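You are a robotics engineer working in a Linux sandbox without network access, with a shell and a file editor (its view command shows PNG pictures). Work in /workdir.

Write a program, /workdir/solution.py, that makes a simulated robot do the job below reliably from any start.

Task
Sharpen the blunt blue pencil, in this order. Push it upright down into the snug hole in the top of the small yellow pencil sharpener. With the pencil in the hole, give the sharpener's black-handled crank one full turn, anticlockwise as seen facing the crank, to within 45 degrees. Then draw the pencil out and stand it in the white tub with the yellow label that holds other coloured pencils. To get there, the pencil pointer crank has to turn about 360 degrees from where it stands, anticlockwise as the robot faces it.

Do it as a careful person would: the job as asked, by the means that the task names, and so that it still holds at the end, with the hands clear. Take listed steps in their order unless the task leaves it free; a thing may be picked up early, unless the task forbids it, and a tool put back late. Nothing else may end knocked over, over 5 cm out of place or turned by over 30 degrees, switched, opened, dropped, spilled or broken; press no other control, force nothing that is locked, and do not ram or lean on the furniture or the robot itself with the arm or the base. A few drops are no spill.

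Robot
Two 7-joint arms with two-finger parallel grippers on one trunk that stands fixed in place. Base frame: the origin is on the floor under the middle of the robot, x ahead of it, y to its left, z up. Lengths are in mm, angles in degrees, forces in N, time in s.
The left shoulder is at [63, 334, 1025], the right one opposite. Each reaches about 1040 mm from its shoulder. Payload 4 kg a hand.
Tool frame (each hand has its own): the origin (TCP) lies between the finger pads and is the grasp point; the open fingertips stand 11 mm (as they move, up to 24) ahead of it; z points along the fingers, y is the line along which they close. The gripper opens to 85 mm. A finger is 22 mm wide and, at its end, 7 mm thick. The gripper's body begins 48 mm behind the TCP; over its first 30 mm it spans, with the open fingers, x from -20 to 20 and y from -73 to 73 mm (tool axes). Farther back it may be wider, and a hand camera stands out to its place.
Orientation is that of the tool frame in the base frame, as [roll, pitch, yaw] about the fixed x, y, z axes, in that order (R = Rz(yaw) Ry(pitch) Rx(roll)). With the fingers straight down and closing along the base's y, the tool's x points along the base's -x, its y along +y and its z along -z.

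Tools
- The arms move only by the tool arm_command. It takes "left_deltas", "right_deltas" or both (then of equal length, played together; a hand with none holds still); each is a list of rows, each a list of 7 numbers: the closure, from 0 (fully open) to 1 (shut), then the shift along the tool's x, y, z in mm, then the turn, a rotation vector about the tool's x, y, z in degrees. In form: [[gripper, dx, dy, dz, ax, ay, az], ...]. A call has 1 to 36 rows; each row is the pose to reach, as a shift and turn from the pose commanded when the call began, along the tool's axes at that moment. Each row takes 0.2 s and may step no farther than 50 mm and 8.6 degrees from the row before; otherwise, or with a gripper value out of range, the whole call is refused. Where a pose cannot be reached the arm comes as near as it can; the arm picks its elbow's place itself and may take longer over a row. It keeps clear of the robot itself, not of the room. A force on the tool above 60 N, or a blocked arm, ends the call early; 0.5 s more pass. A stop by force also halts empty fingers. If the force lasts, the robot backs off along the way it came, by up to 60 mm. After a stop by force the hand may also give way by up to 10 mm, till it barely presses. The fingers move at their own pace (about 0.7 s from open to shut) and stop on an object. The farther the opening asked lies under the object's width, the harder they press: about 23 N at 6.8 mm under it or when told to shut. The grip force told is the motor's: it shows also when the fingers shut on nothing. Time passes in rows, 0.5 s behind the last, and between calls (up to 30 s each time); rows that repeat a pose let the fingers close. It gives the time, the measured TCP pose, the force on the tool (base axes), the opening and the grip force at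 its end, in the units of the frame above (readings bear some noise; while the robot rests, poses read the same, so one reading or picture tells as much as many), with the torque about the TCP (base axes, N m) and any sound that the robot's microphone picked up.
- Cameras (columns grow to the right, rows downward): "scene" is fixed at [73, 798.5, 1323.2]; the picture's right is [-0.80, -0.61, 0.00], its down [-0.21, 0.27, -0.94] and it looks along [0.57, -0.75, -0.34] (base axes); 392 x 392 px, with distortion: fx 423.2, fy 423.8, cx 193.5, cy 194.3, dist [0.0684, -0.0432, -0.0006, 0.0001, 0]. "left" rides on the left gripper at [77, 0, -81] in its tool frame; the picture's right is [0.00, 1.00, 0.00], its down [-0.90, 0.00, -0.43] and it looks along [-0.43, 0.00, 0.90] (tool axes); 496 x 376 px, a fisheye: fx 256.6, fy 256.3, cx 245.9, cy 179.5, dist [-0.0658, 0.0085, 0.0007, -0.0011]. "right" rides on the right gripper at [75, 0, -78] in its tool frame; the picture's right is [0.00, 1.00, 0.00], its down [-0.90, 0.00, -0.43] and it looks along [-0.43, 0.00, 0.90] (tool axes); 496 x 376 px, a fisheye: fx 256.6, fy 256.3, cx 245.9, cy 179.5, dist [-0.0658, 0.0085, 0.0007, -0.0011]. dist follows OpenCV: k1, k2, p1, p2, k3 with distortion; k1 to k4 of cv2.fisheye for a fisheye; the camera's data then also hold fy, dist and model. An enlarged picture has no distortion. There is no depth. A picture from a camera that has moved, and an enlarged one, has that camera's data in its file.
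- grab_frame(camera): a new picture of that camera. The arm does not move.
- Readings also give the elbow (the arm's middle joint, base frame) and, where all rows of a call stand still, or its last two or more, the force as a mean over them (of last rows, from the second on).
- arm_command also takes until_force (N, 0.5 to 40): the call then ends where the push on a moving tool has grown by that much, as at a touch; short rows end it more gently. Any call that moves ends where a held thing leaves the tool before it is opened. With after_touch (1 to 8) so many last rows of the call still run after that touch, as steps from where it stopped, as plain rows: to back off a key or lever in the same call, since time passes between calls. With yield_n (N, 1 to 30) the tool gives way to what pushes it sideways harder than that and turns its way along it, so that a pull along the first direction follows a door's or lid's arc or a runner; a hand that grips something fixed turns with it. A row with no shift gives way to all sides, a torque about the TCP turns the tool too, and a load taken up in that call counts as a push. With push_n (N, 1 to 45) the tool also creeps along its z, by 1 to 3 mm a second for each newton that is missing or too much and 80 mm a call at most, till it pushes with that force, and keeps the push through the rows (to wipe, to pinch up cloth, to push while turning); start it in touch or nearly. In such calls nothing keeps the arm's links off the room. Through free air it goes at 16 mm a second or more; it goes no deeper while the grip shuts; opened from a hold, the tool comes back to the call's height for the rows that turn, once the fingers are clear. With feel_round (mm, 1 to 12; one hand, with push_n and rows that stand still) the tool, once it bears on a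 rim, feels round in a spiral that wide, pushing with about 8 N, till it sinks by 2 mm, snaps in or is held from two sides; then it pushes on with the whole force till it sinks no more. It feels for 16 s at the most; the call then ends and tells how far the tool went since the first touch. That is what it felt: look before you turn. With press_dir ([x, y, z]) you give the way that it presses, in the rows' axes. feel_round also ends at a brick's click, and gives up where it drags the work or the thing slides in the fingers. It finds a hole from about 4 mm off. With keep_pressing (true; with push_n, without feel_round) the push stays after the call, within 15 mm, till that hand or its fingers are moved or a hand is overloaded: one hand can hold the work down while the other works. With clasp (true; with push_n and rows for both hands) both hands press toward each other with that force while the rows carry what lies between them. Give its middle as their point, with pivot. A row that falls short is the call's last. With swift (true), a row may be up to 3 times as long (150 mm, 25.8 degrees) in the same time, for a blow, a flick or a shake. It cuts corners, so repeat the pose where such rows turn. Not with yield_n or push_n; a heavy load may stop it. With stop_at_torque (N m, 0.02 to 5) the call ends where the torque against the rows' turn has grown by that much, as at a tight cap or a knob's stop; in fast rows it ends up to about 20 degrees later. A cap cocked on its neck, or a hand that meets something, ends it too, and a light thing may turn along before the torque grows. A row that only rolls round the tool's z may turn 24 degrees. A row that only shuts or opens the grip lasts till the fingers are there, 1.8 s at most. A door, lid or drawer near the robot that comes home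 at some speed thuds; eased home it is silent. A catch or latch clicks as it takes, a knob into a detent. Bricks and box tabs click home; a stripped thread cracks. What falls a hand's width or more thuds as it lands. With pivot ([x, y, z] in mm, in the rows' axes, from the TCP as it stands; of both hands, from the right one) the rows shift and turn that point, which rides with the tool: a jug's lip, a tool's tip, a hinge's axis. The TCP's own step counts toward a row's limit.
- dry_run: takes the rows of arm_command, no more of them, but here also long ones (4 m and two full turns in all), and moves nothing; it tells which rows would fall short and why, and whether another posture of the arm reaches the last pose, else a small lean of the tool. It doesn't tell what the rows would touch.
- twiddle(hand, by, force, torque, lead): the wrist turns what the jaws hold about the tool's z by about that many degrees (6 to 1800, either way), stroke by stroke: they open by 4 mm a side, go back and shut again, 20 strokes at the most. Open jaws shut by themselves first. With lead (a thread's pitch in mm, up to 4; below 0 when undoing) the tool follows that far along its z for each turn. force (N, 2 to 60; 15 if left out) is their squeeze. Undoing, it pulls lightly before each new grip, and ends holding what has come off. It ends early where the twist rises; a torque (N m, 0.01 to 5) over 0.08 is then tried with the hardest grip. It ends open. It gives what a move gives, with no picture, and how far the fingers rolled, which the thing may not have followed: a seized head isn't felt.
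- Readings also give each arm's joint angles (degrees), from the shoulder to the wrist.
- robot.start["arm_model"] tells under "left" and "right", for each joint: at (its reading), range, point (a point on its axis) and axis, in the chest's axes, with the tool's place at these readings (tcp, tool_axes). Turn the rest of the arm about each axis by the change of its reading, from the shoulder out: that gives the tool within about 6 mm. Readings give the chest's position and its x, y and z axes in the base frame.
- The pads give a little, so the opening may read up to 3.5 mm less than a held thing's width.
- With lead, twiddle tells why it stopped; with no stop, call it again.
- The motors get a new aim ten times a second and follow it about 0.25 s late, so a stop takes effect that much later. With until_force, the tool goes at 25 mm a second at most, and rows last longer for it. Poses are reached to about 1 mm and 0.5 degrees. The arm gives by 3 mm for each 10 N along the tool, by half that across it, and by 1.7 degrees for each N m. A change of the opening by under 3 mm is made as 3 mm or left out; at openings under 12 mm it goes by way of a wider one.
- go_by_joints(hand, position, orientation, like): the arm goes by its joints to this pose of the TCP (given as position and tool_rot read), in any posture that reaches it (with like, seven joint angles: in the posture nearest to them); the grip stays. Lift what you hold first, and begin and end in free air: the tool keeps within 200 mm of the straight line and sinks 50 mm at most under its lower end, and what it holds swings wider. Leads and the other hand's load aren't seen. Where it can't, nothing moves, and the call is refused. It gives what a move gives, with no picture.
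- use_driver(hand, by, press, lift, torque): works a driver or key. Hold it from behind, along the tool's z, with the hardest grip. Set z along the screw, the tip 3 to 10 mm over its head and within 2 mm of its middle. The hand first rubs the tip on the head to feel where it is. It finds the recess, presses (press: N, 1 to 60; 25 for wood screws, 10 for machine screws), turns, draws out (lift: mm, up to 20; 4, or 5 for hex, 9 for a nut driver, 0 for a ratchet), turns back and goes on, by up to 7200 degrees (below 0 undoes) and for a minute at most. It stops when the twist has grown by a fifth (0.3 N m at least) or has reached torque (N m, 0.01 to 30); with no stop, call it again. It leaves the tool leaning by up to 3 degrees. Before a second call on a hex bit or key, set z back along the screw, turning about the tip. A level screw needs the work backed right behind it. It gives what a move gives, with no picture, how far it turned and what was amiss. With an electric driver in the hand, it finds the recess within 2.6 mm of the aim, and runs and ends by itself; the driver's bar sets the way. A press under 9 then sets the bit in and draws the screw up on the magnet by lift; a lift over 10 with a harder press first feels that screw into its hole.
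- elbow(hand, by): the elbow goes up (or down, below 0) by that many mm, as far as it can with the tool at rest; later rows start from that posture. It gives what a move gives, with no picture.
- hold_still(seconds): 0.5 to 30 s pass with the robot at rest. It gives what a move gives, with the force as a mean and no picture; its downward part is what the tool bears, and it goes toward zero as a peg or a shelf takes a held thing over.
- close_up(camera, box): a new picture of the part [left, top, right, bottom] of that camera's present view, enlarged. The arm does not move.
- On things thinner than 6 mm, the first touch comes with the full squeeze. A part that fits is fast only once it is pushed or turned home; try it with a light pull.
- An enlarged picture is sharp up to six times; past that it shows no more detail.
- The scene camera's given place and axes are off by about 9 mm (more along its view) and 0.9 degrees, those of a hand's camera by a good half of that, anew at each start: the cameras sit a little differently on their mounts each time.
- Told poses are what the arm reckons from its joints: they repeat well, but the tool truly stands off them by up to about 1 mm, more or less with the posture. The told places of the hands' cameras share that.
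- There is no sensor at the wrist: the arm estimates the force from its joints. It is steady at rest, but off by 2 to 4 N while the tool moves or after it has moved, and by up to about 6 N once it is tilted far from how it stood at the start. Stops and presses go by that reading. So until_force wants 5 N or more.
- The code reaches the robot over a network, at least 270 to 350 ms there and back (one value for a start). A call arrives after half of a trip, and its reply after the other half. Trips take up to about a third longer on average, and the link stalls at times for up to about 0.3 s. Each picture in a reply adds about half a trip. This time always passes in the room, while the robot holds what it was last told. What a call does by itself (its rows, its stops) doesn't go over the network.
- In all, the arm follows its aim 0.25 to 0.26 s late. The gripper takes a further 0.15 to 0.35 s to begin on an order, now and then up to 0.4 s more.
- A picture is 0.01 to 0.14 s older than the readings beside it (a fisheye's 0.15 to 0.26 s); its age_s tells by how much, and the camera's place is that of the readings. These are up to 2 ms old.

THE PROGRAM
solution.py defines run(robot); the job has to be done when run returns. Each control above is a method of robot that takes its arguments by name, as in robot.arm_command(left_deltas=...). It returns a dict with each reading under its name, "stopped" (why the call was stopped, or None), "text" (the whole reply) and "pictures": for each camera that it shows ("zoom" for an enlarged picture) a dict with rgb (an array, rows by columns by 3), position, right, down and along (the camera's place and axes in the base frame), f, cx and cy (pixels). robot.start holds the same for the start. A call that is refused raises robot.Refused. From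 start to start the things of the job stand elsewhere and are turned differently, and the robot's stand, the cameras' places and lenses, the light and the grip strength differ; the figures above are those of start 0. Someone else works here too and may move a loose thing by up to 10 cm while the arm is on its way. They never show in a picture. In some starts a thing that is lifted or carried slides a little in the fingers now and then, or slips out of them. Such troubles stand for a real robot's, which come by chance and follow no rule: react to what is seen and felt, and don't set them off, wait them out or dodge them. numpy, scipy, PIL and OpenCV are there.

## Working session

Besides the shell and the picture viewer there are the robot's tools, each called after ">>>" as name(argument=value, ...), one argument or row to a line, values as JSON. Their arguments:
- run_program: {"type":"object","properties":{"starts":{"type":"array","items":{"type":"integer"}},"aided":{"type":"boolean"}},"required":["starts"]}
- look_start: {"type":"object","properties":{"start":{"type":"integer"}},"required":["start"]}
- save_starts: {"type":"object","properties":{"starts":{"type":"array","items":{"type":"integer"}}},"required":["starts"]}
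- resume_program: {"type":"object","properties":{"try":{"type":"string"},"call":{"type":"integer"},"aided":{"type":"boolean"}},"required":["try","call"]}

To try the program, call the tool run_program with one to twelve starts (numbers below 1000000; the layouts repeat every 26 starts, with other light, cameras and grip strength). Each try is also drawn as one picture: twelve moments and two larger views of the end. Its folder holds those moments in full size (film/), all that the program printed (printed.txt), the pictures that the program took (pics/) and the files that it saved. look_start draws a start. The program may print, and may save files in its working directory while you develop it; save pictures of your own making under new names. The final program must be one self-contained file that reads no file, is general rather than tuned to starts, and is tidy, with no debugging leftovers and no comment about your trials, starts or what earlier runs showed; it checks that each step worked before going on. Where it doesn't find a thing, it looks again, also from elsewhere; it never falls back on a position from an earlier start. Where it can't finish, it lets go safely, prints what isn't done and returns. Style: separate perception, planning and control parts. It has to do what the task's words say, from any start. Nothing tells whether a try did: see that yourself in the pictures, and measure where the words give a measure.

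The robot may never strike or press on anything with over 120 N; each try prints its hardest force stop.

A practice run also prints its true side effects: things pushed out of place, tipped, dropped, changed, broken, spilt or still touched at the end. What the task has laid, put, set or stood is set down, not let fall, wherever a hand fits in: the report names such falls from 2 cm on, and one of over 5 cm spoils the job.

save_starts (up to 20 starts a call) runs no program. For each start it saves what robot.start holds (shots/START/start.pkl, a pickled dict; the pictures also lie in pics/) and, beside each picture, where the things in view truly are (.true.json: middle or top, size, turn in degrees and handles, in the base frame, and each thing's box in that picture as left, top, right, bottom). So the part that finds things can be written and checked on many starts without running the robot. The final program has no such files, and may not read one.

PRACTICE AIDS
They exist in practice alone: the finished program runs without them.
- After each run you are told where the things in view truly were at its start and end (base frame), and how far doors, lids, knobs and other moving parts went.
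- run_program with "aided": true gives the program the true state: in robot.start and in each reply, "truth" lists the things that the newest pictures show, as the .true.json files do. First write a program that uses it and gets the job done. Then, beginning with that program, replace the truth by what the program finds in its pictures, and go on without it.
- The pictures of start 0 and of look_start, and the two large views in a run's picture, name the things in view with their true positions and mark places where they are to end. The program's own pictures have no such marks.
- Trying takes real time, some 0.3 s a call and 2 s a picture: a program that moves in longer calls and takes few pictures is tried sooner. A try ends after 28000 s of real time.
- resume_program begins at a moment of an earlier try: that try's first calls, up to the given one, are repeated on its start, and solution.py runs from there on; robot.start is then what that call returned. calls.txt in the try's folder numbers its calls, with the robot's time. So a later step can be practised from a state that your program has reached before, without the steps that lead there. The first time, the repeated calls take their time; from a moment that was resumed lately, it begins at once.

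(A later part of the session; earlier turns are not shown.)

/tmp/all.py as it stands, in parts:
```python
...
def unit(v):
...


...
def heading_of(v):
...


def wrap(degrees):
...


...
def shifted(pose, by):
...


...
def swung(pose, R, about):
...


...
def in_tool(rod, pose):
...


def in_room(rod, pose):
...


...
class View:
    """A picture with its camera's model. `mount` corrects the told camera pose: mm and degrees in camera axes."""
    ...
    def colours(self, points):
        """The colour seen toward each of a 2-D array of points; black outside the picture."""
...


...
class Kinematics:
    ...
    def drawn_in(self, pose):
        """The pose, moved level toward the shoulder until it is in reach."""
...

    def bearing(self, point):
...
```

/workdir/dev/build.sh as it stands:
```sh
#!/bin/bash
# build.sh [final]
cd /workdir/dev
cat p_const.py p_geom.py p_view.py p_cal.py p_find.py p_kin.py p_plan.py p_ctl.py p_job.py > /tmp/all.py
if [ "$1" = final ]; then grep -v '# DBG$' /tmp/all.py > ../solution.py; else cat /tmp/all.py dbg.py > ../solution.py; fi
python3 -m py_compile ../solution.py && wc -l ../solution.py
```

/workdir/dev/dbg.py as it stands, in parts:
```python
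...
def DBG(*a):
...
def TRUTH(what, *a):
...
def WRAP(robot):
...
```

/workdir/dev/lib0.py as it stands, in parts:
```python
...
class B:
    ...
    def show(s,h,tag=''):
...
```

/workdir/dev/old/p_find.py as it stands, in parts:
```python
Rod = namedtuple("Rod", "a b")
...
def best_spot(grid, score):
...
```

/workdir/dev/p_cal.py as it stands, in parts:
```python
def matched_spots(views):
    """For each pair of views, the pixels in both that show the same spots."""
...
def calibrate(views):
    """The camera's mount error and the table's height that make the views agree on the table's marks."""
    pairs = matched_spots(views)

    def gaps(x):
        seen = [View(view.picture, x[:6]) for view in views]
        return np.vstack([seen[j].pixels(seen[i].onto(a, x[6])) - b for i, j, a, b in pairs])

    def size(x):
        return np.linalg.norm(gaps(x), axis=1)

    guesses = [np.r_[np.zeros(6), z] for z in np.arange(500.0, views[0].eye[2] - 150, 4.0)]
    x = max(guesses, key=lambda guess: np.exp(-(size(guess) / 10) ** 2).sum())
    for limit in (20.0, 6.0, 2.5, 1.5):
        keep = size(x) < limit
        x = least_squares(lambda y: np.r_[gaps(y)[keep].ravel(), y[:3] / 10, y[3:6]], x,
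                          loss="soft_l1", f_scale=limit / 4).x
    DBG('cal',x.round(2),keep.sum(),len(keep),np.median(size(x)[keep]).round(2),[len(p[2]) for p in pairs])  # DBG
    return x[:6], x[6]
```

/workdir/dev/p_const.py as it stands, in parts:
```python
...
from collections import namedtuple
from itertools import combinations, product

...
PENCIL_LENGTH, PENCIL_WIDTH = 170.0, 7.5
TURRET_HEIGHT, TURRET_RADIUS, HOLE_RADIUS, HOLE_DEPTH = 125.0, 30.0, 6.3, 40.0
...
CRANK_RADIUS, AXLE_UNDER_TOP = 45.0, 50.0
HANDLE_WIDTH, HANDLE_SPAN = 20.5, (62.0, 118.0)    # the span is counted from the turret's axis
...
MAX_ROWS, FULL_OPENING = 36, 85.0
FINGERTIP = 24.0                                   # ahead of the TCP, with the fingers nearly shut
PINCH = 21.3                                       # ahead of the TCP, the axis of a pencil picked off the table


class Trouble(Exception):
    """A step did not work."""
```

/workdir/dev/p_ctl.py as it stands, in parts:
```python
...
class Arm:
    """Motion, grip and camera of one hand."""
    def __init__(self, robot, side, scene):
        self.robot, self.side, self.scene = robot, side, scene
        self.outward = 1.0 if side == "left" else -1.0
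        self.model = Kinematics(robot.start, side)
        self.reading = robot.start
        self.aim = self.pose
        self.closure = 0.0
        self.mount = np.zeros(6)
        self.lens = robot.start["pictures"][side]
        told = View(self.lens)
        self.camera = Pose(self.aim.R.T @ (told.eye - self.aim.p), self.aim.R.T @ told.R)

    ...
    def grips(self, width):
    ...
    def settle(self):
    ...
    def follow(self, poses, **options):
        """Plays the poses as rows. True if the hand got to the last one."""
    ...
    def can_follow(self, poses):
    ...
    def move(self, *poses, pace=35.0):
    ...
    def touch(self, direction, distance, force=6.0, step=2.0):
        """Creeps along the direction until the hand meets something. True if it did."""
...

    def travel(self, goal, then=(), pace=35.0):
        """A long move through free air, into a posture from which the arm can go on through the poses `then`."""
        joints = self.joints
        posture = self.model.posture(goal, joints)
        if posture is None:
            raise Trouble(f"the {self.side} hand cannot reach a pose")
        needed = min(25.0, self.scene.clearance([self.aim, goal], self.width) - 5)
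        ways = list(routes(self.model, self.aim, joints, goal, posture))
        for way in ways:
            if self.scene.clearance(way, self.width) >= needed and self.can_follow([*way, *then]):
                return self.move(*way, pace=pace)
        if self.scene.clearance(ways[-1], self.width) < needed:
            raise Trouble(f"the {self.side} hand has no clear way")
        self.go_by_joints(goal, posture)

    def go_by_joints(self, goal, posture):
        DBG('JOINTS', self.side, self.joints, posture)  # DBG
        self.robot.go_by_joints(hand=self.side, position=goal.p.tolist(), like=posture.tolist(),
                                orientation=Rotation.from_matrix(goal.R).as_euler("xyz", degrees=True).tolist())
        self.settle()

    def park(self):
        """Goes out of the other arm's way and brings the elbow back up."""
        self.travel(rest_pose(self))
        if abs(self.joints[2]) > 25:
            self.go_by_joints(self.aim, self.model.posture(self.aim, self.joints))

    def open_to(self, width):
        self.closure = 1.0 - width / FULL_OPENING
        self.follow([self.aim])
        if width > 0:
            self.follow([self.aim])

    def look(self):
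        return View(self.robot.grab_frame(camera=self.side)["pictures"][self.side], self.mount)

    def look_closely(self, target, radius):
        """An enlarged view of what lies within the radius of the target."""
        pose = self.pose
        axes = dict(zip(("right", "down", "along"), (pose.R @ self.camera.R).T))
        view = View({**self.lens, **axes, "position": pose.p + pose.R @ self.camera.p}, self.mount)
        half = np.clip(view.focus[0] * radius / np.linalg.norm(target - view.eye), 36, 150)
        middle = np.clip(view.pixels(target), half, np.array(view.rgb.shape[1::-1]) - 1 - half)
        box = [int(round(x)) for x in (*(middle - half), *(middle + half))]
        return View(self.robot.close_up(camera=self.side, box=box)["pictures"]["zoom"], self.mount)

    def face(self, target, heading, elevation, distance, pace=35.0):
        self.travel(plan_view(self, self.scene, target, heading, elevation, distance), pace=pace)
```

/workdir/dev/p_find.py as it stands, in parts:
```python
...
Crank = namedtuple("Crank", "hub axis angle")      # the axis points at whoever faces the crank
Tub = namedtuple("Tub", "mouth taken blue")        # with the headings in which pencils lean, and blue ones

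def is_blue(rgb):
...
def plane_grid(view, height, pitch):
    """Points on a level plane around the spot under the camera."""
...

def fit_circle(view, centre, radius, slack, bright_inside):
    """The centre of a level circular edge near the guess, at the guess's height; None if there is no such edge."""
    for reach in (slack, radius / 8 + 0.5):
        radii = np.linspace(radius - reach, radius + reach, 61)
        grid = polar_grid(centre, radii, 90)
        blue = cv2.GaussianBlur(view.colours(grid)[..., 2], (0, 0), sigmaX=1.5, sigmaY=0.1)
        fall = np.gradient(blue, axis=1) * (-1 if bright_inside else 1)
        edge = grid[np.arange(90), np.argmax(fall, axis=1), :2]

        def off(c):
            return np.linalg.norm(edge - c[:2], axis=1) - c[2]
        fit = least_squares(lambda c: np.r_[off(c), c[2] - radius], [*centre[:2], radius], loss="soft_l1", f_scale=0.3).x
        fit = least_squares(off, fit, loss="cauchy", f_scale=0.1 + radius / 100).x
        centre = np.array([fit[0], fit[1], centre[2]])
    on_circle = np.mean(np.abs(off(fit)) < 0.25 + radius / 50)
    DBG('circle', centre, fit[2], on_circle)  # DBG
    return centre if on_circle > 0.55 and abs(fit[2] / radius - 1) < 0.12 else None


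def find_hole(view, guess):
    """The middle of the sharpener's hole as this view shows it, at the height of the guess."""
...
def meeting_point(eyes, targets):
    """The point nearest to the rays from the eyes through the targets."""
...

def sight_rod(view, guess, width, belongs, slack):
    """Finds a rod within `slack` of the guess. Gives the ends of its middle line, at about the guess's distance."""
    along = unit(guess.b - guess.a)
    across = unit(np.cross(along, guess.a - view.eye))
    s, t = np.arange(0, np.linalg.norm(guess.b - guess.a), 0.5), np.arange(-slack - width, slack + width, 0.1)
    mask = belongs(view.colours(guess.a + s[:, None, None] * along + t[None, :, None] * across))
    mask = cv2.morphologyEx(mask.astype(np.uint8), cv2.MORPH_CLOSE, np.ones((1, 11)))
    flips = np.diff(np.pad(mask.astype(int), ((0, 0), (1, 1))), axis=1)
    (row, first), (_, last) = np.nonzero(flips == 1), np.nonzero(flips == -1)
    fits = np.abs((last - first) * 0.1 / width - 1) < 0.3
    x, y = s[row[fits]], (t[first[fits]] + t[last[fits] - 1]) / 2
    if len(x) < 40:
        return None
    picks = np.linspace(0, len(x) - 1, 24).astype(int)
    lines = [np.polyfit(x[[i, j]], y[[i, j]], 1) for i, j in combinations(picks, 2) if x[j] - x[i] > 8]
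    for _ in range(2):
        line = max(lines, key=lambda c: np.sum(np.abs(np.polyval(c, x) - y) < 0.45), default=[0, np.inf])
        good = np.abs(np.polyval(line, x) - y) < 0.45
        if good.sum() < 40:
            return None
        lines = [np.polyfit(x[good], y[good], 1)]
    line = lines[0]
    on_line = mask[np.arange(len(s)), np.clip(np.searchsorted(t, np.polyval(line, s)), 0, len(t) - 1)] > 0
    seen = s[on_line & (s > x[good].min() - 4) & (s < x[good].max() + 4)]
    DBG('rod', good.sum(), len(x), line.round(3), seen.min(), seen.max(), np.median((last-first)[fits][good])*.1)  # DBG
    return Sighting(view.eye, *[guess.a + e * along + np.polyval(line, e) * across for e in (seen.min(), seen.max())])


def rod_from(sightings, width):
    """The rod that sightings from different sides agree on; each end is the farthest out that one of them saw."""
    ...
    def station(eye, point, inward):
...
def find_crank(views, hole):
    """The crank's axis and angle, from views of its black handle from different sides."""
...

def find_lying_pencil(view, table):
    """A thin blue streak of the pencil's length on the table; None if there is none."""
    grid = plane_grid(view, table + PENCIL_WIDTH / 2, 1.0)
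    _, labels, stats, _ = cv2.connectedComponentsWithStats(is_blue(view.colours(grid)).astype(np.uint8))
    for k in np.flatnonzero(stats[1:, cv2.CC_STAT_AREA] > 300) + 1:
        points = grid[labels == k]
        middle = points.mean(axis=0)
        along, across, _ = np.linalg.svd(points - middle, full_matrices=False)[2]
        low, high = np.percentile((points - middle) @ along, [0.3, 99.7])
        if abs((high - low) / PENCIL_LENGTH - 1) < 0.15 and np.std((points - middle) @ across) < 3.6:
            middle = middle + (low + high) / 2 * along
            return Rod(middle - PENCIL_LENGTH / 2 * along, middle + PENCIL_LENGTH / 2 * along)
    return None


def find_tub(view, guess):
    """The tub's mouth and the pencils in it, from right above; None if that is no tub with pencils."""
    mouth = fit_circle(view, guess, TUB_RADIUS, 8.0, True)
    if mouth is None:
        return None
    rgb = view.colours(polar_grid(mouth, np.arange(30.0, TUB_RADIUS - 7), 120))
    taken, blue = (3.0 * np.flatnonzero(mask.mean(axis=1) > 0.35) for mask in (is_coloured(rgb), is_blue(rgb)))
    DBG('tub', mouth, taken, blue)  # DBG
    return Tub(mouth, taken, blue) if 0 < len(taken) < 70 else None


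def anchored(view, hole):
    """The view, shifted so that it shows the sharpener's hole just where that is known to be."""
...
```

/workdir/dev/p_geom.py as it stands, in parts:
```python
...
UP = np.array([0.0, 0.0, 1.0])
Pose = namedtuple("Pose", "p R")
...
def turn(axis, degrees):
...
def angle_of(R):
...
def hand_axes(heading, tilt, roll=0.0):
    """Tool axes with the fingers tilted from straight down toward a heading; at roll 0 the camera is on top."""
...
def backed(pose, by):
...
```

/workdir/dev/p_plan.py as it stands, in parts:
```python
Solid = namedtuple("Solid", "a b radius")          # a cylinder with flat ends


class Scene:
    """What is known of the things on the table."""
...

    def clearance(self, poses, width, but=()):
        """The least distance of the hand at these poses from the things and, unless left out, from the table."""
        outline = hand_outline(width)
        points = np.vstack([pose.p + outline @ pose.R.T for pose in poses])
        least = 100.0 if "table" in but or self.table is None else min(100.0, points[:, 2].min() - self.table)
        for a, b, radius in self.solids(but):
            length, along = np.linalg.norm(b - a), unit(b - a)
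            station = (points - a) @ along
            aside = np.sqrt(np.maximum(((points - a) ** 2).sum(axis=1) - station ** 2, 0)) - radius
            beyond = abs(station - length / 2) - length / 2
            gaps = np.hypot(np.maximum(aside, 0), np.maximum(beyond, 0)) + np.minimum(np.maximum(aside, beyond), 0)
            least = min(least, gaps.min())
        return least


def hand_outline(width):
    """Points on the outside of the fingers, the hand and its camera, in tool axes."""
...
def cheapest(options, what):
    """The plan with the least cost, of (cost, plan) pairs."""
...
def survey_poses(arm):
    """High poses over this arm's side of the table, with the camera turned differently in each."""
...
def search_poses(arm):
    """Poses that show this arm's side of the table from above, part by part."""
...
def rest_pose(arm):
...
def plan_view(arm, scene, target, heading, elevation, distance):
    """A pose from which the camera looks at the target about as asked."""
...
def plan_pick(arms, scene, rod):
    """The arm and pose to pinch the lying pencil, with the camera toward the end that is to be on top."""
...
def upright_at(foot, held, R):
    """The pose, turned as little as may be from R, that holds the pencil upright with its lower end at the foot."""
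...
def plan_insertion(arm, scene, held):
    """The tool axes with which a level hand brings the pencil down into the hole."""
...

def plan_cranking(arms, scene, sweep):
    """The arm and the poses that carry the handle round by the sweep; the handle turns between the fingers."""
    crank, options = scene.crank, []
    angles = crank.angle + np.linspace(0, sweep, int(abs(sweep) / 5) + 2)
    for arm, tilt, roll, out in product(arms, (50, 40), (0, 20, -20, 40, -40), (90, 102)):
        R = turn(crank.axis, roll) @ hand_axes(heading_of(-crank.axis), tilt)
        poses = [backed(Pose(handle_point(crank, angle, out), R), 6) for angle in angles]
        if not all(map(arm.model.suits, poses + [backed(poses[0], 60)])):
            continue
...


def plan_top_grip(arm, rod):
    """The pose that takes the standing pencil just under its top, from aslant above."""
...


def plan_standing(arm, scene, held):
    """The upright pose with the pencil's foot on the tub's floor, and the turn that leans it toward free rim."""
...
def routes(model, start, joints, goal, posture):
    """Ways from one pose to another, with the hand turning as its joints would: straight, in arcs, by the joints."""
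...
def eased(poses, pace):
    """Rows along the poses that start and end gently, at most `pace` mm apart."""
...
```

```bash
cd /workdir; cat dev/p_const.py dev/p_geom.py > solution.py; sed -n '/^def eased/,$p' dev/p_plan.py >> solution.py; cat >> solution.py <<'E'
def run(robot):
    np.set_printoptions(suppress=True,precision=1,linewidth=200)
    S={}
    def pose(r): return Pose(np.array(r['right_position']),Rotation.from_euler('xyz',r['right_tool_rot'],degrees=True).as_matrix())
    r=robot.hold_still(seconds=0.5); S['aim']=pose(r)
    def go(poses,w,tag,**k):
        a=S['aim']
        r=robot.arm_command(right_deltas=[[1-w/85,*map(float,a.R.T@(q.p-a.p)),*map(float,Rotation.from_matrix(a.R.T@q.R).as_rotvec(degrees=True))] for q in poses],**k)
        S['aim']=poses[-1]; p=pose(r)
        t=[t for t in robot.grab_frame(camera='scene')['truth'] if 'crank' in t['name']] if tag in('turn','back') else 0
        print(tag,r['clock'],p.p-S['aim'].p,'%.1f'%angle_of(p.R.T@S['aim'].R),r['right_contact_force'],r['right_wrist_torque'],r['right_width'],r['stopped'],'short' in r['text'],t and t[0]['now'])
    hub=np.array([669.8-102,-1.25,854.7]); ax=np.array([-1.,0,0])
    def at(th,psi): return backed(Pose(hub+45*turn(ax,th)@UP,turn(ax,psi)@hand_axes(0,50)),7)
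    for th in range(0,360,40):
        p0=-20 if th<200 else -5
        go(eased([S['aim'],at(th,p0)],24),32,'back')
        go([S['aim']],0,'shut')
        go(eased([at(th+d,p0+d) for d in range(0,41,5)],15),0,'turn')
        go([S['aim']],32,'open')
    go(eased([S['aim'],backed(S['aim'],60)],12),32,'back')
E
```

```text
(no output)
```

>>> resume_program(
  try="010_start0",
  call=156,
  aided=true,
)

```text
start 0: the program ran to its end; ended at 360 s after 57 calls; force stops 0; side effects: none; picture: runs/011_start0/film.png
truly, at the start (base frame, mm): blunt pencil middle [750.0, 335.0, 783.0], turned -180.0 degrees; pencil pointer hole top [670.0, 0.0, 865.0], turned -180.0 degrees; pencil pointer crank middle [598.0, 0.0, 887.0], turned to 0.0 degrees (shut 0.0, open 360.0); colored pencil middle [600.0, -95.0, 863.0], turned -133.0 degrees; colored pencil middle [618.0, -84.0, 861.0], turned -164.0 degrees; colored pencil middle [620.0, -166.0, 868.0], turned -14.0 degrees; colored pencil middle [659.0, -94.0, 863.0], turned 137.0 degrees
truly, at the end (base frame, mm): blunt pencil middle [671.0, 0.0, 950.0], turned -2.0 degrees; pencil pointer hole top [670.0, 0.0, 865.0], turned -180.0 degrees; pencil pointer crank middle [598.0, -20.0, 830.0], turned to 219.7 degrees (shut 0.0, open 360.0); colored pencil middle [600.0, -95.0, 863.0], turned -133.0 degrees; colored pencil middle [618.0, -84.0, 861.0], turned -164.0 degrees; colored pencil middle [659.0, -94.0, 863.0], turned 137.0 degrees; pencil tub middle [630.0, -124.0, 838.0], turned 167.0 degrees; colored pencil middle [620.0, -166.0, 868.0], turned -14.0 degrees; eyelet press lever middle [874.0, -61.0, 1026.0], turned to -0.0 degrees (shut 0.0, open 65.0); eyelet press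 ram middle [910.0, -80.0, 914.0], slid to -0.0 (shut 0.0, open 20.0)
truly, parts that move: pencil pointer crank turns from 0 (shut) to 360 (open) degrees: 0 at the start, 0 to 291.9 on the way, 219.7 at the end; eyelet press lever turns from 0 (shut) to 65 (open) degrees: -0 at the start, -0 to -0 on the way, -0 at the end; eyelet press ram slides from 0 (shut) to 20 (open) mm: -0 at the start, -0 to -0 on the way, -0 at the end; seal embosser lever turns from 0 (shut) to 65 (open) degrees: -0 at the start, -0 to -0 on the way, -0 at the end
0.2 -0.7] 0.3 [-3.1, -3.1, 0.1] [0.08, -0.12, 0.57] 0.0 None False 0
turn 290.8 [ 0.3  0.3 -0.3] 0.2 [-2.6, -2.8, -1.5] [0.08, -0.27, 0.58] 0.0 None False 158.3
open 292.8 [ 0.3  0.2 -0.2] 0.2 [-2.7, -2.8, -1.5] [0.11, -0.27, 0.62] 31.9 None False 0
back 295.8 [-0.2 -0.2 -0.2] 0.2 [-3.9, -1.9, -1.7] [0.03, -0.37, 0.46] 31.9 None False 178.1
shut 297.9 [-0.4  0.  -0.3] 0.2 [-3.8, -1.8, -1.6] [0.03, -0.35, 0.46] 0.0 None False 0
turn 301.1 [ 0.2 -0.2 -0.4] 0.3 [-1.3, -1.7, -1.5] [-0.07, -0.26, 0.51] 0.0 None False 193.5
open 303.2 [-0.2  0.7 -0.3] 0.3 [-2.0, -1.5, -2.6] [0.08, -0.21, 0.48] 31.5 None False 0
back 306.1 [-1.8  3.1  2.5] 0.4 [-10.3, -0.1, 1.2] [0.16, -0.5, 0.3] 31.5 None False 216.8
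shut 308.2 [ 0.6 -0.  -0.3] 0.3 [-5.1, -2.0, -1.1] [0.07, -0.35, 0.37] 0.0 None False 0
turn 311.5 [-0.   0.4  0.3] 0.4 [-3.5, -0.4, -1.3] [0.17, -0.29, 0.4] 0.0 None False 231.8
open 313.5 [-1.2  6.4  2.1] 0.6 [-4.6, 4.9, 1.5] [0.0, -0.43, 0.64] 30.4 None False 0
back 316.2 [-4.8  4.8  0.7] 0.5 [-14.5, 3.3, -1.1] [-0.11, -0.61, 0.1] 31.2 None False 251.5
shut 318.2 [-5.3 -4.8 -3.7] 0.6 [-18.7, -9.0, -7.2] [0.3, -0.85, 0.29] 0.0 None False 0
turn 321.6 [-2.1  0.9 -1. ] 0.3 [-8.6, -0.2, -4.3] [-0.01, -0.53, 0.46] 0.0 None False 281.1
open 324.1 [-4.6  3.  -2. ] 0.4 [-7.7, 0.6, -3.1] [-0.02, -0.42, 0.46] 31.2 None False 0
back 327.4 [0.3 0.8 0.5] 0.2 [-4.0, -1.5, -2.1] [0.24, -0.49, 0.61] 32.3 None False 225.9
shut 329.5 [-0.2  4.3  2. ] 0.6 [-4.8, 2.0, 1.7] [0.31, -0.4, 0.5] 22.0 None False 0
turn 333.0 [-0.2  4.9 -1.2] 0.6 [-1.5, 3.9, -5.1] [0.19, -0.56, 0.55] 22.0 None False 267.7
open 335.3 [-0.2  5.  -1.7] 0.7 [-3.4, -2.6, -4.3] [0.12, -0.48, 0.62] 31.5 None False 0
back 338.4 [ 0.6 -0.1 -0.2] 0.4 [-3.9, -2.6, -2.0] [0.1, -0.45, 0.46] 31.5 None False 219.7
shut 340.4 [ 0.5  0.5 -0.3] 0.1 [-3.6, -2.6, -1.5] [0.18, -0.33, 0.5] 0.0 None False 0
turn 344.1 [ 0.4 -0.2 -0.4] 0.2 [-2.2, -2.7, -2.3] [-0.04, -0.32, 0.54] 0.0 None False 219.7
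open 346.1 [ 0.4 -0.3 -0.3] 0.2 [-2.4, -2.7, -2.2] [-0.03, -0.3, 0.54] 31.9 None False 0
back 349.2 [0.4 0.7 0. ] 0.2 [-3.7, -2.2, -1.5] [0.12, -0.42, 0.46] 31.9 None False 219.7
shut 351.3 [ 0.5  0.5 -0.2] 0.2 [-3.8, -2.2, -1.8] [0.12, -0.45, 0.46] 0.0 None False 0
turn 354.7 [ 0.6 -0.  -0.6] 0.3 [-2.5, -5.0, -2.3] [0.25, -0.4, 0.93] 0.0 None False 219.7
open 356.8 [ 0.6 -0.  -0.5] 0.2 [-2.7, -5.1, -2.2] [0.26, -0.39, 0.96] 31.9 None False 0
back 359.4 [-0.2 -0.4 -0.3] 0.2 [-2.2, -3.2, -3.0] [0.11, -0.45, 0.59] 31.9 None False 219.7
```

```bash
cd /workdir; head -16 runs/011_start0/printed.txt
```

```text
back 264.1 [ 0.3  0.1 -0. ] 0.2 [-6.2, -2.6, -3.5] [0.22, -0.73, 0.37] 31.9 None False 0.0
shut 266.2 [ 0.3  0.3 -0. ] 0.2 [-5.8, -2.6, -3.4] [0.19, -0.63, 0.34] 21.7 None False 0
turn 269.4 [ 0.5 -1.1  1.6] 0.5 [-1.2, -3.8, 1.6] [-0.02, -0.27, 0.39] 21.7 None False 37.6
open 271.3 [-0.2 -0.5 -0.7] 0.2 [-2.2, -2.1, -1.5] [0.05, -0.32, 0.52] 32.3 None False 0
back 274.1 [ 0.3 -0.1 -0.3] 0.3 [-3.8, -2.6, -1.3] [0.09, -0.29, 0.46] 32.3 None False 38.4
shut 275.9 [ 0.3 -0.2 -0.6] 0.3 [-3.6, -2.5, -1.1] [0.02, -0.14, 0.41] 21.7 None False 0
turn 279.2 [ 0.4 -0.3  0.1] 0.2 [-0.1, -3.4, -0.2] [0.03, -0.34, 0.7] 21.7 None False 79.0
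open 281.8 [ 0.3  0.2 -0.3] 0.1 [-2.3, -0.9, -4.1] [0.17, -0.36, 0.52] 32.3 None False 0
back 285.5 [-0.3  0.3 -0.7] 0.2 [-3.3, -3.0, 0.1] [0.07, -0.15, 0.56] 31.9 None False 140.3
shut 287.5 [-0.2  0.2 -0.7] 0.3 [-3.1, -3.1, 0.1] [0.08, -0.12, 0.57] 0.0 None False 0
turn 290.8 [ 0.3  0.3 -0.3] 0.2 [-2.6, -2.8, -1.5] [0.08, -0.27, 0.58] 0.0 None False 158.3
open 292.8 [ 0.3  0.2 -0.2] 0.2 [-2.7, -2.8, -1.5] [0.11, -0.27, 0.62] 31.9 None False 0
back 295.8 [-0.2 -0.2 -0.2] 0.2 [-3.9, -1.9, -1.7] [0.03, -0.37, 0.46] 31.9 None False 178.1
shut 297.9 [-0.4  0.  -0.3] 0.2 [-3.8, -1.8, -1.6] [0.03, -0.35, 0.46] 0.0 None False 0
turn 301.1 [ 0.2 -0.2 -0.4] 0.3 [-1.3, -1.7, -1.5] [-0.07, -0.26, 0.51] 0.0 None False 193.5
open 303.2 [-0.2  0.7 -0.3] 0.3 [-2.0, -1.5, -2.6] [0.08, -0.21, 0.48] 31.5 None False 0
```

```bash
cd /workdir/dev; python3 - <<'E'
s=open('p_plan.py').read()
old=s[s.index('def plan_cranking'):s.index('def plan_top_grip')]
new='''def crank_stations(crank, sweep, roll, tilt, out):
    """The hand's way round, with the hand rolled about the crank's axis by a fixed angle.

    Across the top and the bottom, loose fingers push the handle. Along the sides they have to grip it, and as it
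    rolls on a pad there, the hand goes farther than the handle does.
    """
    spin = turn(crank.axis, roll)
    R, stations = spin @ hand_axes(heading_of(-crank.axis), tilt), []
    for angle in crank.angle + np.linspace(0, sweep, int(abs(sweep) / 5) + 2):
        phase = np.radians(wrap(angle - roll))
        side = np.clip(abs(phase), np.pi / 4, 3 * np.pi / 4)
        height = CRANK_RADIUS * np.cos(side) + HANDLE_WIDTH / 2 * (np.pi / 2 - side)
        offset = CRANK_RADIUS * np.sin(phase) * np.cross(crank.axis, UP) + height * UP
        pose = backed(Pose(crank.hub + out * crank.axis + spin @ offset, R), 5)
        stations.append(Station(angle, pose, side == abs(phase)))
    return stations


def plan_cranking(arms, scene, sweep):
    """The arm and the stations that take the handle round by the sweep."""
    options = []
    for arm, roll, tilt, out in product(arms, (0, 15, -15, 30, -30), (50, 40), (90, 102)):
        stations = crank_stations(scene.crank, sweep, roll, tilt, out)
        poses = [station.pose for station in stations[::3]]
        if not all(map(arm.model.suits, poses + [backed(poses[0], 60)])):
            continue
        room = scene.clearance(poses, LOOSE_GRIP, but=["handle"])
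        if room > 2:
            cost = (50 - tilt) / 10 + abs(roll) / 10 + (out - 90) / 10 + 4 * (arm.side == "left") - min(room, 14)
            options.append((cost, (arm, stations)))
    return cheapest(options, "to turn the crank")


'''
s=s.replace(old,new)
s=s.replace('''Solid = namedtuple("Solid", "a b radius")          # a cylinder with flat ends
''','''Solid = namedtuple("Solid", "a b radius")          # a cylinder with flat ends
Station = namedtuple("Station", "angle pose gripped")
''')
s=s.replace('''    def clearance(self, poses, width, but=()):
        """The least distance of the hand at these poses from the things and, unless left out, from the table."""
        outline = hand_outline(width)
''','''    def clearance(self, poses, width, but=(), held=None):
        """The least distance of the hand at these poses, and of a pencil it holds, from the table and the things."""
        outline = np.vstack([hand_outline(width), *(np.linspace(*held, 18) if held else [])])
''')
open('p_plan.py','w').write(s)

s=open('p_const.py').read()
s=s.replace('''picked off the table
''','''picked off the table
LOOSE_GRIP = 26.0                                  # the opening in which the crank's handle turns freely
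''')
open('p_const.py','w').write(s)

s=open('p_cal.py').read()
s=s.replace('''    pairs = matched_spots(views)

''','''    pairs = matched_spots(views)
    if sum(len(pair[2]) for pair in pairs) < 60:
        raise Trouble("the camera shows too few marks on the table")

''')
open('p_cal.py','w').write(s)

s=open('p_ctl.py').read()
s=s.replace('''        self.closure = 0.0
''','''        self.closure = 0.0
        self.held = None                           # the pencil in tool axes, while this hand holds it
''')
old=s[s.index('        needed = min(25.0'):s.index('    def go_by_joints')]
new='''        def room(poses):
            return self.scene.clearance(poses, self.width, held=self.held)
        needed = min(25.0, room([self.aim, goal]) - 5)
        ways = list(routes(self.model, self.aim, joints, goal, posture))
        for way in ways:
            if room(way) >= needed and self.can_follow([*way, *then]):
                return self.move(*way, pace=20.0 if self.held else 35.0)
        if room(ways[-1]) < needed:
            raise Trouble(f"the {self.side} hand has no clear way")
        self.go_by_joints(goal, posture)

'''
s=s.replace(old,'\n'+new)
s=s.replace("def travel(self, goal, then=(), pace=35.0):","def travel(self, goal, then=()):")
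s=s.replace('''    def face(self, target, heading, elevation, distance, pace=35.0):
        self.travel(plan_view(self, self.scene, target, heading, elevation, distance), pace=pace)
''','''    def face(self, target, heading, elevation, distance):
        self.travel(plan_view(self, self.scene, target, heading, elevation, distance))
''')
s=s.replace('''        self.travel(rest_pose(self))
''','''        if np.linalg.norm(self.aim.p - rest_pose(self).p) > 10:
            self.travel(rest_pose(self))
''')
s=s.replace('''        self.follow([self.aim])
        if width > 0:
            self.follow([self.aim])
''','''        self.follow([self.aim])

    def lift(self, height, pace=20.0):
        self.move(self.model.drawn_in(shifted(self.aim, height * UP)), pace=pace)

    def let_go(self):
        """Opens a little, backs off along the fingers and opens fully."""
        if self.closure == 1:
            self.open_to(max(22.0, self.width + 14))
        self.held = None
        self.follow(eased([self.aim, self.model.drawn_in(backed(self.aim, 65))], 12.0))
        self.open_to(FULL_OPENING)

    def check_hold(self):
        if not self.grips(PENCIL_WIDTH):
            raise Trouble("the pencil slipped out of the fingers")
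''')
open('p_ctl.py','w').write(s)
E
cat > p_job.py <<'E'
class Job:
    """The steps of the job. Each one checks its outcome and raises Trouble if that is not as meant."""

    def __init__(self, robot):
        self.scene = Scene()
        self.left, self.right = self.arms = [Arm(robot, side, self.scene) for side in ("left", "right")]
        self.lying = None                          # where the pencil was last seen on the table
        self.taken_at = None                       # the hand's pose as it took the pencil
        self.bound_for_tub = False                 # whether the right hand holds the pencil by its top
        self.turned = 0.0                          # by the crank
        self.blue_in_tub = None                    # how much blue the tub showed without the pencil
        self.done = False

    @property
    def sharpened(self):
        return abs(self.turned - 360) < 25

    def other(self, arm):
        return self.left if arm is self.right else self.right

    def carry_on(self):
        """Looks how things stand and does what is left of the job."""
        if self.scene.table is None:
            self.survey()
        if not self.bound_for_tub:
            if self.pencil_is_in_tub():
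                self.done = True
                return
            self.sharpen()
            self.draw_out()
        self.stand_in_tub()
        self.done = self.pencil_is_in_tub()
        if not self.done:
            raise Trouble("the pencil is not seen in the tub")

    def sharpen(self):
        """Ends with the pencil standing in the hole and the crank turned."""
        self.inspect_sharpener()
        if not self.scene.standing:
            self.insert(self.pick_up())
            self.inspect_sharpener()
        if self.scene.standing and not self.sharpened:
            self.inspect_tub()
            self.turn_crank()
            self.inspect_sharpener()
        if not self.scene.standing:
            raise Trouble("the pencil does not stand in the hole")
        if not self.sharpened:
            raise Trouble(f"the crank has turned by {self.turned:.0f} degrees")

    # ------------------------------------------------------------ looking

    def survey(self):
        """Calibrates both cameras on the table's marks and finds the things roughly."""
        views, heights = [], []
        for arm in self.arms:
            seen = []
            for pose in survey_poses(arm):
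                arm.travel(pose)
                seen.append(arm.look())
            arm.mount, height = calibrate(seen)
            views += [View(view.picture, arm.mount) for view in seen]
            heights.append(height)
            arm.park()
        if np.ptp(heights) > 10:
            raise Trouble("the cameras disagree on the table's height")
        scene = self.scene
        scene.table = np.mean(heights)
        scene.hole, mouth = (best_spot(spot, views, scene.table) for spot in (spot_turret, spot_tub))
        scene.tub = None if mouth is None else Tub(mouth, np.arange(0, 360, 20), 0)
        self.lying = find_lying_pencil(views, scene.table)

    def search(self, find, what, arms):
        """Looks over the table part by part until `find` makes something of a view."""
        for arm in arms:
            self.other(arm).park()
            for pose in search_poses(arm):
                arm.travel(pose)
                found = find([arm.look()], self.scene.table)
                if found is not None:
                    return found
        raise Trouble(f"{what} was not found")

    def inspect_tub(self):
        """Brings the right camera straight above the tub, following it if it has moved."""
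        arm, scene = self.right, self.scene
        mouth = scene.tub.mouth if scene.tub else None
        for _ in range(4):
            if mouth is None:
                mouth = self.search(partial(best_spot, spot_tub), "the tub", [arm])
            arm.face(mouth, arm.model.bearing(mouth), 86, 350)
            expected, mouth = mouth, best_spot(spot_tub, [arm.look()], scene.table)
            if mouth is not None and np.linalg.norm(mouth - expected) < 15:
                tub, mouth = find_tub(arm.look_closely(mouth, 85), mouth), None
                if tub:
                    scene.tub = tub
                    TRUTH('tub', tub.mouth)  # DBG
                    return
        raise Trouble("the tub was not made out")

    def tub_has_stayed(self):
        mouth = best_spot(spot_tub, [self.right.look()], self.scene.table)
        return mouth is not None and np.linalg.norm(mouth - self.scene.tub.mouth) < 10

    def pencil_is_in_tub(self):
        self.inspect_tub()
        if not self.sharpened:
            self.blue_in_tub = self.scene.tub.blue
        return self.scene.tub.blue > self.blue_in_tub

    def inspect_sharpener(self):
        """Sights the hole, the crank and the pencil, if that stands in the hole, from three sides."""
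        arm, scene = self.right, self.scene
        if scene.hole is None:
            scene.hole = self.search(partial(best_spot, spot_turret), "the sharpener", [arm, self.left])
            self.left.park()
        low, high = [], []
        for heading, elevation, distance in ((20, 84, 340), (100, 48, 310), (46, 58, 310)):
            arm.face(scene.hole, heading, elevation, distance)
            low.append(arm.look_closely(scene.hole - [35, 0, 25], 105))
            if elevation < 70:
                high.append(arm.look_closely(scene.hole + 60 * UP, 110))
        if not scene.crank:
            scene.hole = hole_from(low, scene.hole)
            if scene.hole is None:
                raise Trouble("the sharpener's hole was not made out")
        TRUTH('hole', scene.hole)  # DBG
        scene.standing = find_standing_pencil(high, scene.hole)
        TRUTH('standing', scene.standing)  # DBG
        crank = find_crank(low, scene.hole)
        if crank is None:
            raise Trouble("the crank was not made out")
        if scene.crank:
            self.turned += wrap(crank.angle - scene.crank.angle)
        scene.crank = crank
        TRUTH('crank', crank.angle, self.turned)  # DBG

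    def sight_held_pencil(self, arm, sides):
        """The pencil that hangs over the hole, measured against the hole by the other hand's camera."""
        hole, watcher = self.scene.hole, self.other(arm)
        expected = in_room(arm.held, arm.pose)
        along = unit(expected.b - expected.a)
        guess = Rod(expected.a - 25 * along, expected.a + ((arm.pose.p - expected.a) @ along - 25) * along)
        sightings = []
        for heading, elevation in sides:
            watcher.face(hole, -watcher.outward * heading, elevation, 300)
            view = anchored(watcher.look_closely(hole + 35 * UP, 75), hole)
            sightings.append(view and sight_rod(view, guess, PENCIL_WIDTH, is_blue, 25.0))
        if not all(sightings):
            raise Trouble("the pencil was not made out over the hole")
        tip, above = rod_from(sightings, PENCIL_WIDTH)
        TRUTH('held', tip - hole, unit(above - tip), tip - expected.a)  # DBG
        return Rod(tip, tip + PENCIL_LENGTH * unit(above - tip))

    # ------------------------------------------------------------ handling

    def pick_up(self):
        """Takes the pencil off the table, following it if it has moved. Gives the arm that holds it."""
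        scene, rod, self.lying = self.scene, self.lying, None
        for _ in range(6):
            rod = rod or self.search(find_lying_pencil, "the pencil", self.arms)
            arm, pose = plan_pick(self.arms, scene, rod)
            DBG('pick', arm.side, pose.p, pose.R[:, 2])  # DBG
            if np.linalg.norm(self.other(arm).aim.p - pose.p) < 330:
                self.other(arm).park()
            arm.travel(arm.model.drawn_in(shifted(pose, 120 * UP)), then=[backed(pose, 12), pose])
            rod = find_lying_pencil([arm.look()], scene.table)
            TRUTH('lying', rod)  # DBG
            if rod:
                _, nearer = plan_pick([arm], scene, rod)
                alike = np.linalg.norm(nearer.p - pose.p) < 30 and angle_of(nearer.R.T @ pose.R) < 20
                if alike and self.pinch(arm, nearer, rod):
                    return arm
        raise Trouble("the pencil could not be picked up")

    def pinch(self, arm, pose, rod):
        """Feels for the table, shuts the fingers and lifts. True if they hold the pencil."""
        arm.open_to(22)
        arm.move(arm.model.drawn_in(backed(pose, 50)), backed(pose, 12), pace=20.0)
        if arm.touch(pose.R[:, 2], 22, step=1.5):
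            DBG('touch', arm.pose.p, pose.p)  # DBG
            arm.move(backed(arm.aim, 0.8 - 7 * np.linalg.norm(pose.R[:2, 2])))
            arm.open_to(0)
        DBG('width', arm.width)  # DBG
        arm.held = pinched_pencil(arm.look(), arm.pose, rod) if arm.grips(PENCIL_WIDTH) else None
        DBG('pinched', arm.held)  # DBG
        if not arm.held:
            arm.let_go()
            return False
        self.taken_at = arm.aim
        arm.lift(30, pace=12.0)
        arm.lift(100)
        arm.check_hold()
        return True

    def insert(self, arm):
        scene = self.scene
        hover = upright_at(scene.hole + 32 * UP, arm.held, plan_insertion(arm, scene, arm.held))
        deep = shifted(hover, -(32 + HOLE_DEPTH) * UP)
        arm.travel(backed(hover, 130), then=[hover, deep, backed(deep, 70)])
        arm.move(hover, pace=15.0)
        sides = [(46, 56), (100, 48)]
        for _ in range(8):
            arm.check_hold()
            rod = self.sight_held_pencil(arm, sides)
            sides.reverse()
            arm.held = in_tool(rod, arm.aim)
            off, slant = rod.a - scene.hole, unit(rod.b - rod.a)
            if np.linalg.norm(off[:2]) < 1.1 and np.linalg.norm(slant[:2]) < 0.02 and self.push_home(arm, off[2]):
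                scene.standing = in_room(arm.held, arm.pose)
                arm.let_go()
                arm.park()
                return
            arm.move(upright_at(scene.hole + 18 * UP, arm.held, arm.aim.R), pace=6.0)
        raise Trouble("the pencil did not go into the hole")

    def push_home(self, arm, height):
        """Lowers the pencil from that height over the hole. True if it went in; else it is lifted again."""
        start, depth = arm.aim, -height
        for force in (6.0, 9.0):
            if depth < HOLE_DEPTH - 5:
                arm.touch(-UP, HOLE_DEPTH + 8 - depth, force)
                arm.check_hold()
                depth = start.p[2] - arm.pose.p[2] - height
                TRUTH('depth', depth)  # DBG
        if depth < HOLE_DEPTH / 2:
            arm.move(start, pace=8.0)
        return depth >= HOLE_DEPTH / 2

    def turn_crank(self):
        scene = self.scene
        arm, stations = plan_cranking(self.arms, scene, 362 - self.turned)
        first = stations[0].pose
        DBG('cranking', arm.side, first.p, first.R[:, 2])  # DBG
        if arm is self.left:
            self.right.park()
        arm.travel(backed(first, 70), then=[station.pose for station in stations[::6]])
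        arm.open_to(42)
        arm.move(backed(first, 38))
        if arm.touch(first.R[:, 2], 38, force=8.0, step=4.0):
            raise Trouble("the hand met something on its way to the handle")
        self.grip_handle(arm)
        for gripped, leg in groupby(stations[1:], key=lambda station: station.gripped):
            if gripped:
                self.grip_handle(arm)
            else:
                arm.open_to(LOOSE_GRIP)
            leg = list(leg)
            arrived = arm.follow([station.pose for station in leg], until_force=30.0)
            angle = min(leg, key=lambda station: np.linalg.norm(station.pose.p - arm.aim.p)).angle
            self.turned += angle - scene.crank.angle
            scene.crank = scene.crank._replace(angle=angle)
            DBG('crank', self.turned, arm.width, arm.reading[arm.side + '_contact_force'], arm.pose.p - arm.aim.p)  # DBG
            if not arrived:
                raise Trouble("the crank resisted")
        arm.let_go()
        if arm is self.left:
            arm.park()

    @staticmethod
    def grip_handle(arm):
        arm.open_to(0)
        if not arm.grips(HANDLE_WIDTH):
            raise Trouble("the fingers are not on the crank's handle")

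    def draw_out(self):
        arm, rod = self.right, self.scene.standing
        along = unit(rod.b - rod.a)
        pose = plan_top_grip(arm, rod)
        arm.travel(backed(pose, 65), then=[pose, shifted(pose, 110 * along)])
        arm.open_to(40)
        arm.move(pose, pace=12.0)
        arm.open_to(0)
        DBG('width', arm.width)  # DBG
        if not arm.grips(PENCIL_WIDTH):
            raise Trouble("the fingers missed the pencil's top")
        arm.held, self.taken_at = in_tool(Rod(rod.b - PENCIL_LENGTH * along, rod.b), pose), pose
        if arm.touch(along, HOLE_DEPTH + 12, force=15.0, step=4.0):
            raise Trouble("the pencil did not come out of the hole")
        self.scene.standing, self.bound_for_tub = None, True
        arm.lift(58, pace=15.0)
        arm.check_hold()

    def stand_in_tub(self):
        """Lowers the pencil upright until it meets the tub's floor, leans it almost onto the rim and lets go."""
        arm = self.right
        self.inspect_tub()
        arm.check_hold()
        upright, lean = plan_standing(arm, self.scene, arm.held)
        foot = in_room(arm.held, upright).a
        leaning = swung(upright, lean, foot)
        DBG('standing', foot, lean @ UP, upright.R[:, 2])  # DBG
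        arm.travel(shifted(upright, 185 * UP), then=[upright, leaning])
        if arm.touch(-UP, 95, force=7.0, step=5.0) or not self.tub_has_stayed():
            raise Trouble("the pencil did not get into the tub's mouth")
        met = arm.touch(-UP, 70, force=7.0, step=5.0) or arm.touch(-UP, 45)
        arm.check_hold()
        early = arm.pose.p[2] - upright.p[2]
        TRUTH('floor', met, early)  # DBG
        if not met or early > 35 or not self.tub_has_stayed():
            raise Trouble("the pencil did not reach the tub's floor")
        arm.move(shifted(leaning, (early + 1.5) * UP), pace=6.0)
        self.bound_for_tub = False
        arm.let_go()

    def free_hands(self, for_good):
        """Opens and parks the hands. A held pencil is put back, unless it is bound for the tub and tries are left."""
        for arm in self.arms:
            arm.settle()
            if arm.held and arm.grips(PENCIL_WIDTH) and not self.scene.standing:
                arm.lift(np.clip(self.scene.table + 190 - in_room(arm.held, arm.aim).a[2], 0, 190))
                if self.bound_for_tub and not for_good:
                    return
                arm.travel(arm.model.drawn_in(shifted(self.taken_at, 120 * UP)))
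                arm.lift(-65)
                arm.touch(unit(self.taken_at.p - arm.aim.p), 65)
            if arm.closure > 0:
                arm.let_go()
        self.bound_for_tub = False
        for arm in self.arms:
            arm.park()


def run(robot):
    robot = WRAP(robot)  # DBG
    job = Job(robot)
    for tries_left in reversed(range(8)):
        for step in (job.carry_on, partial(job.free_hands, for_good=not tries_left)):
            try:
                step()
            except (Trouble, robot.Refused, np.linalg.LinAlgError) as trouble:
                print(f"Trouble: {trouble}")
        if job.done:
            print("The pencil is sharpened and stands in the tub.")
            return
    print("Not done: " + ("" if job.sharpened else "sharpening the pencil and ") + "standing the pencil in the tub.")
E
python3 - <<'E'
s=open('p_const.py').read()
s=s.replace("from itertools import combinations, product","from functools import partial\nfrom itertools import combinations, groupby, product")
open('p_const.py','w').write(s)
s=open('p_find.py').read()
s=s.replace('''def fit_circle''','''def best_spot(spot, views, table):
    """Where the best of the views spots the thing; None if none of them does."""
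    best = max((spot(view, table) for view in views), key=lambda found: found.score)
    DBG('spot', spot.__name__, best.score, best.at)  # DBG
    return best.at if best.score >= 1 else None


def fit_circle''',1)
s=s.replace('''def sight_rod''','''def hole_from(views, guess):
    """The hole's mouth, from views from different sides; None unless two of them show it."""
    seen = [(view.eye, find_hole(view, guess)) for view in views]
    seen = [(eye, hole) for eye, hole in seen if hole is not None]
    return meeting_point(*map(np.array, zip(*seen))) if len(seen) > 1 else None


def sight_rod''',1)
old=s[s.index('def find_lying_pencil'):s.index('def find_tub')]
new='''def find_lying_pencil(views, table):
    """A thin blue streak of the pencil's length on the table; None if there is none."""
    for view in views:
        grid = plane_grid(view, table + PENCIL_WIDTH / 2, 1.0)
        _, labels, stats, _ = cv2.connectedComponentsWithStats(is_blue(view.colours(grid)).astype(np.uint8))
        for k in np.flatnonzero(stats[1:, cv2.CC_STAT_AREA] > 300) + 1:
            points = grid[labels == k]
            middle = points.mean(axis=0)
            along, across, _ = np.linalg.svd(points - middle, full_matrices=False)[2]
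            low, high = np.percentile((points - middle) @ along, [0.3, 99.7])
            if abs((high - low) / PENCIL_LENGTH - 1) < 0.15 and np.std((points - middle) @ across) < 3.6:
                middle = middle + (low + high) / 2 * along
                return Rod(middle - PENCIL_LENGTH / 2 * along, middle + PENCIL_LENGTH / 2 * along)
    return None


def pinched_pencil(view, pose, expected):
    """The pencil in tool axes, by the end that lies on the camera's side; None if too little juts out at the other."""
    stub = in_room(Rod(np.array([14, 0, PINCH]), np.array([130, 0, PINCH])), pose)
    seen = sight_rod(view, stub, PENCIL_WIDTH, is_blue, 8.0)
    top = max(end[0] for end in in_tool(Rod(seen.a, seen.b) if seen else expected, pose))
    pencil = Rod(np.array([top - PENCIL_LENGTH, 0, PINCH]), np.array([top, 0, PINCH]))
    return pencil if top < PENCIL_LENGTH - 75 else None


def find_standing_pencil(views, hole):
    """What juts out of the hole of the pencil; None if it does not stand there."""
    guess = Rod(hole + 4 * UP, hole + PENCIL_LENGTH * UP)
    sightings = [sight_rod(view, guess, PENCIL_WIDTH, is_blue, 25.0) for view in views]
    rod = rod_from(sightings, PENCIL_WIDTH) if all(sightings) else None
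    return rod if rod and np.linalg.norm(rod.a - hole) < 25 else None


'''
s=s.replace(old,new)
s=s.replace('''    return Tub(mouth, taken, blue) if''','''    return Tub(mouth, taken, len(blue)) if''')
s=s.replace('''# with the headings in which pencils lean, and blue ones''','''# the headings in which pencils lean; how many of them show blue''')
open('p_find.py','w').write(s)
E
./build.sh; cat > ../show.sh <<'E'
#!/bin/bash
# show.sh dir [pattern]
grep -v "circle\| rod \| spot \| tub \[\|rough\|crank \[\| plan " $1/printed.txt | sed -e "s/array//g; s/stopped in row.*as far along as the tool got/touch/; s/'//g" | cut -c1-210
E
chmod +x ../show.sh
```

```text
1242 ../solution.py
```

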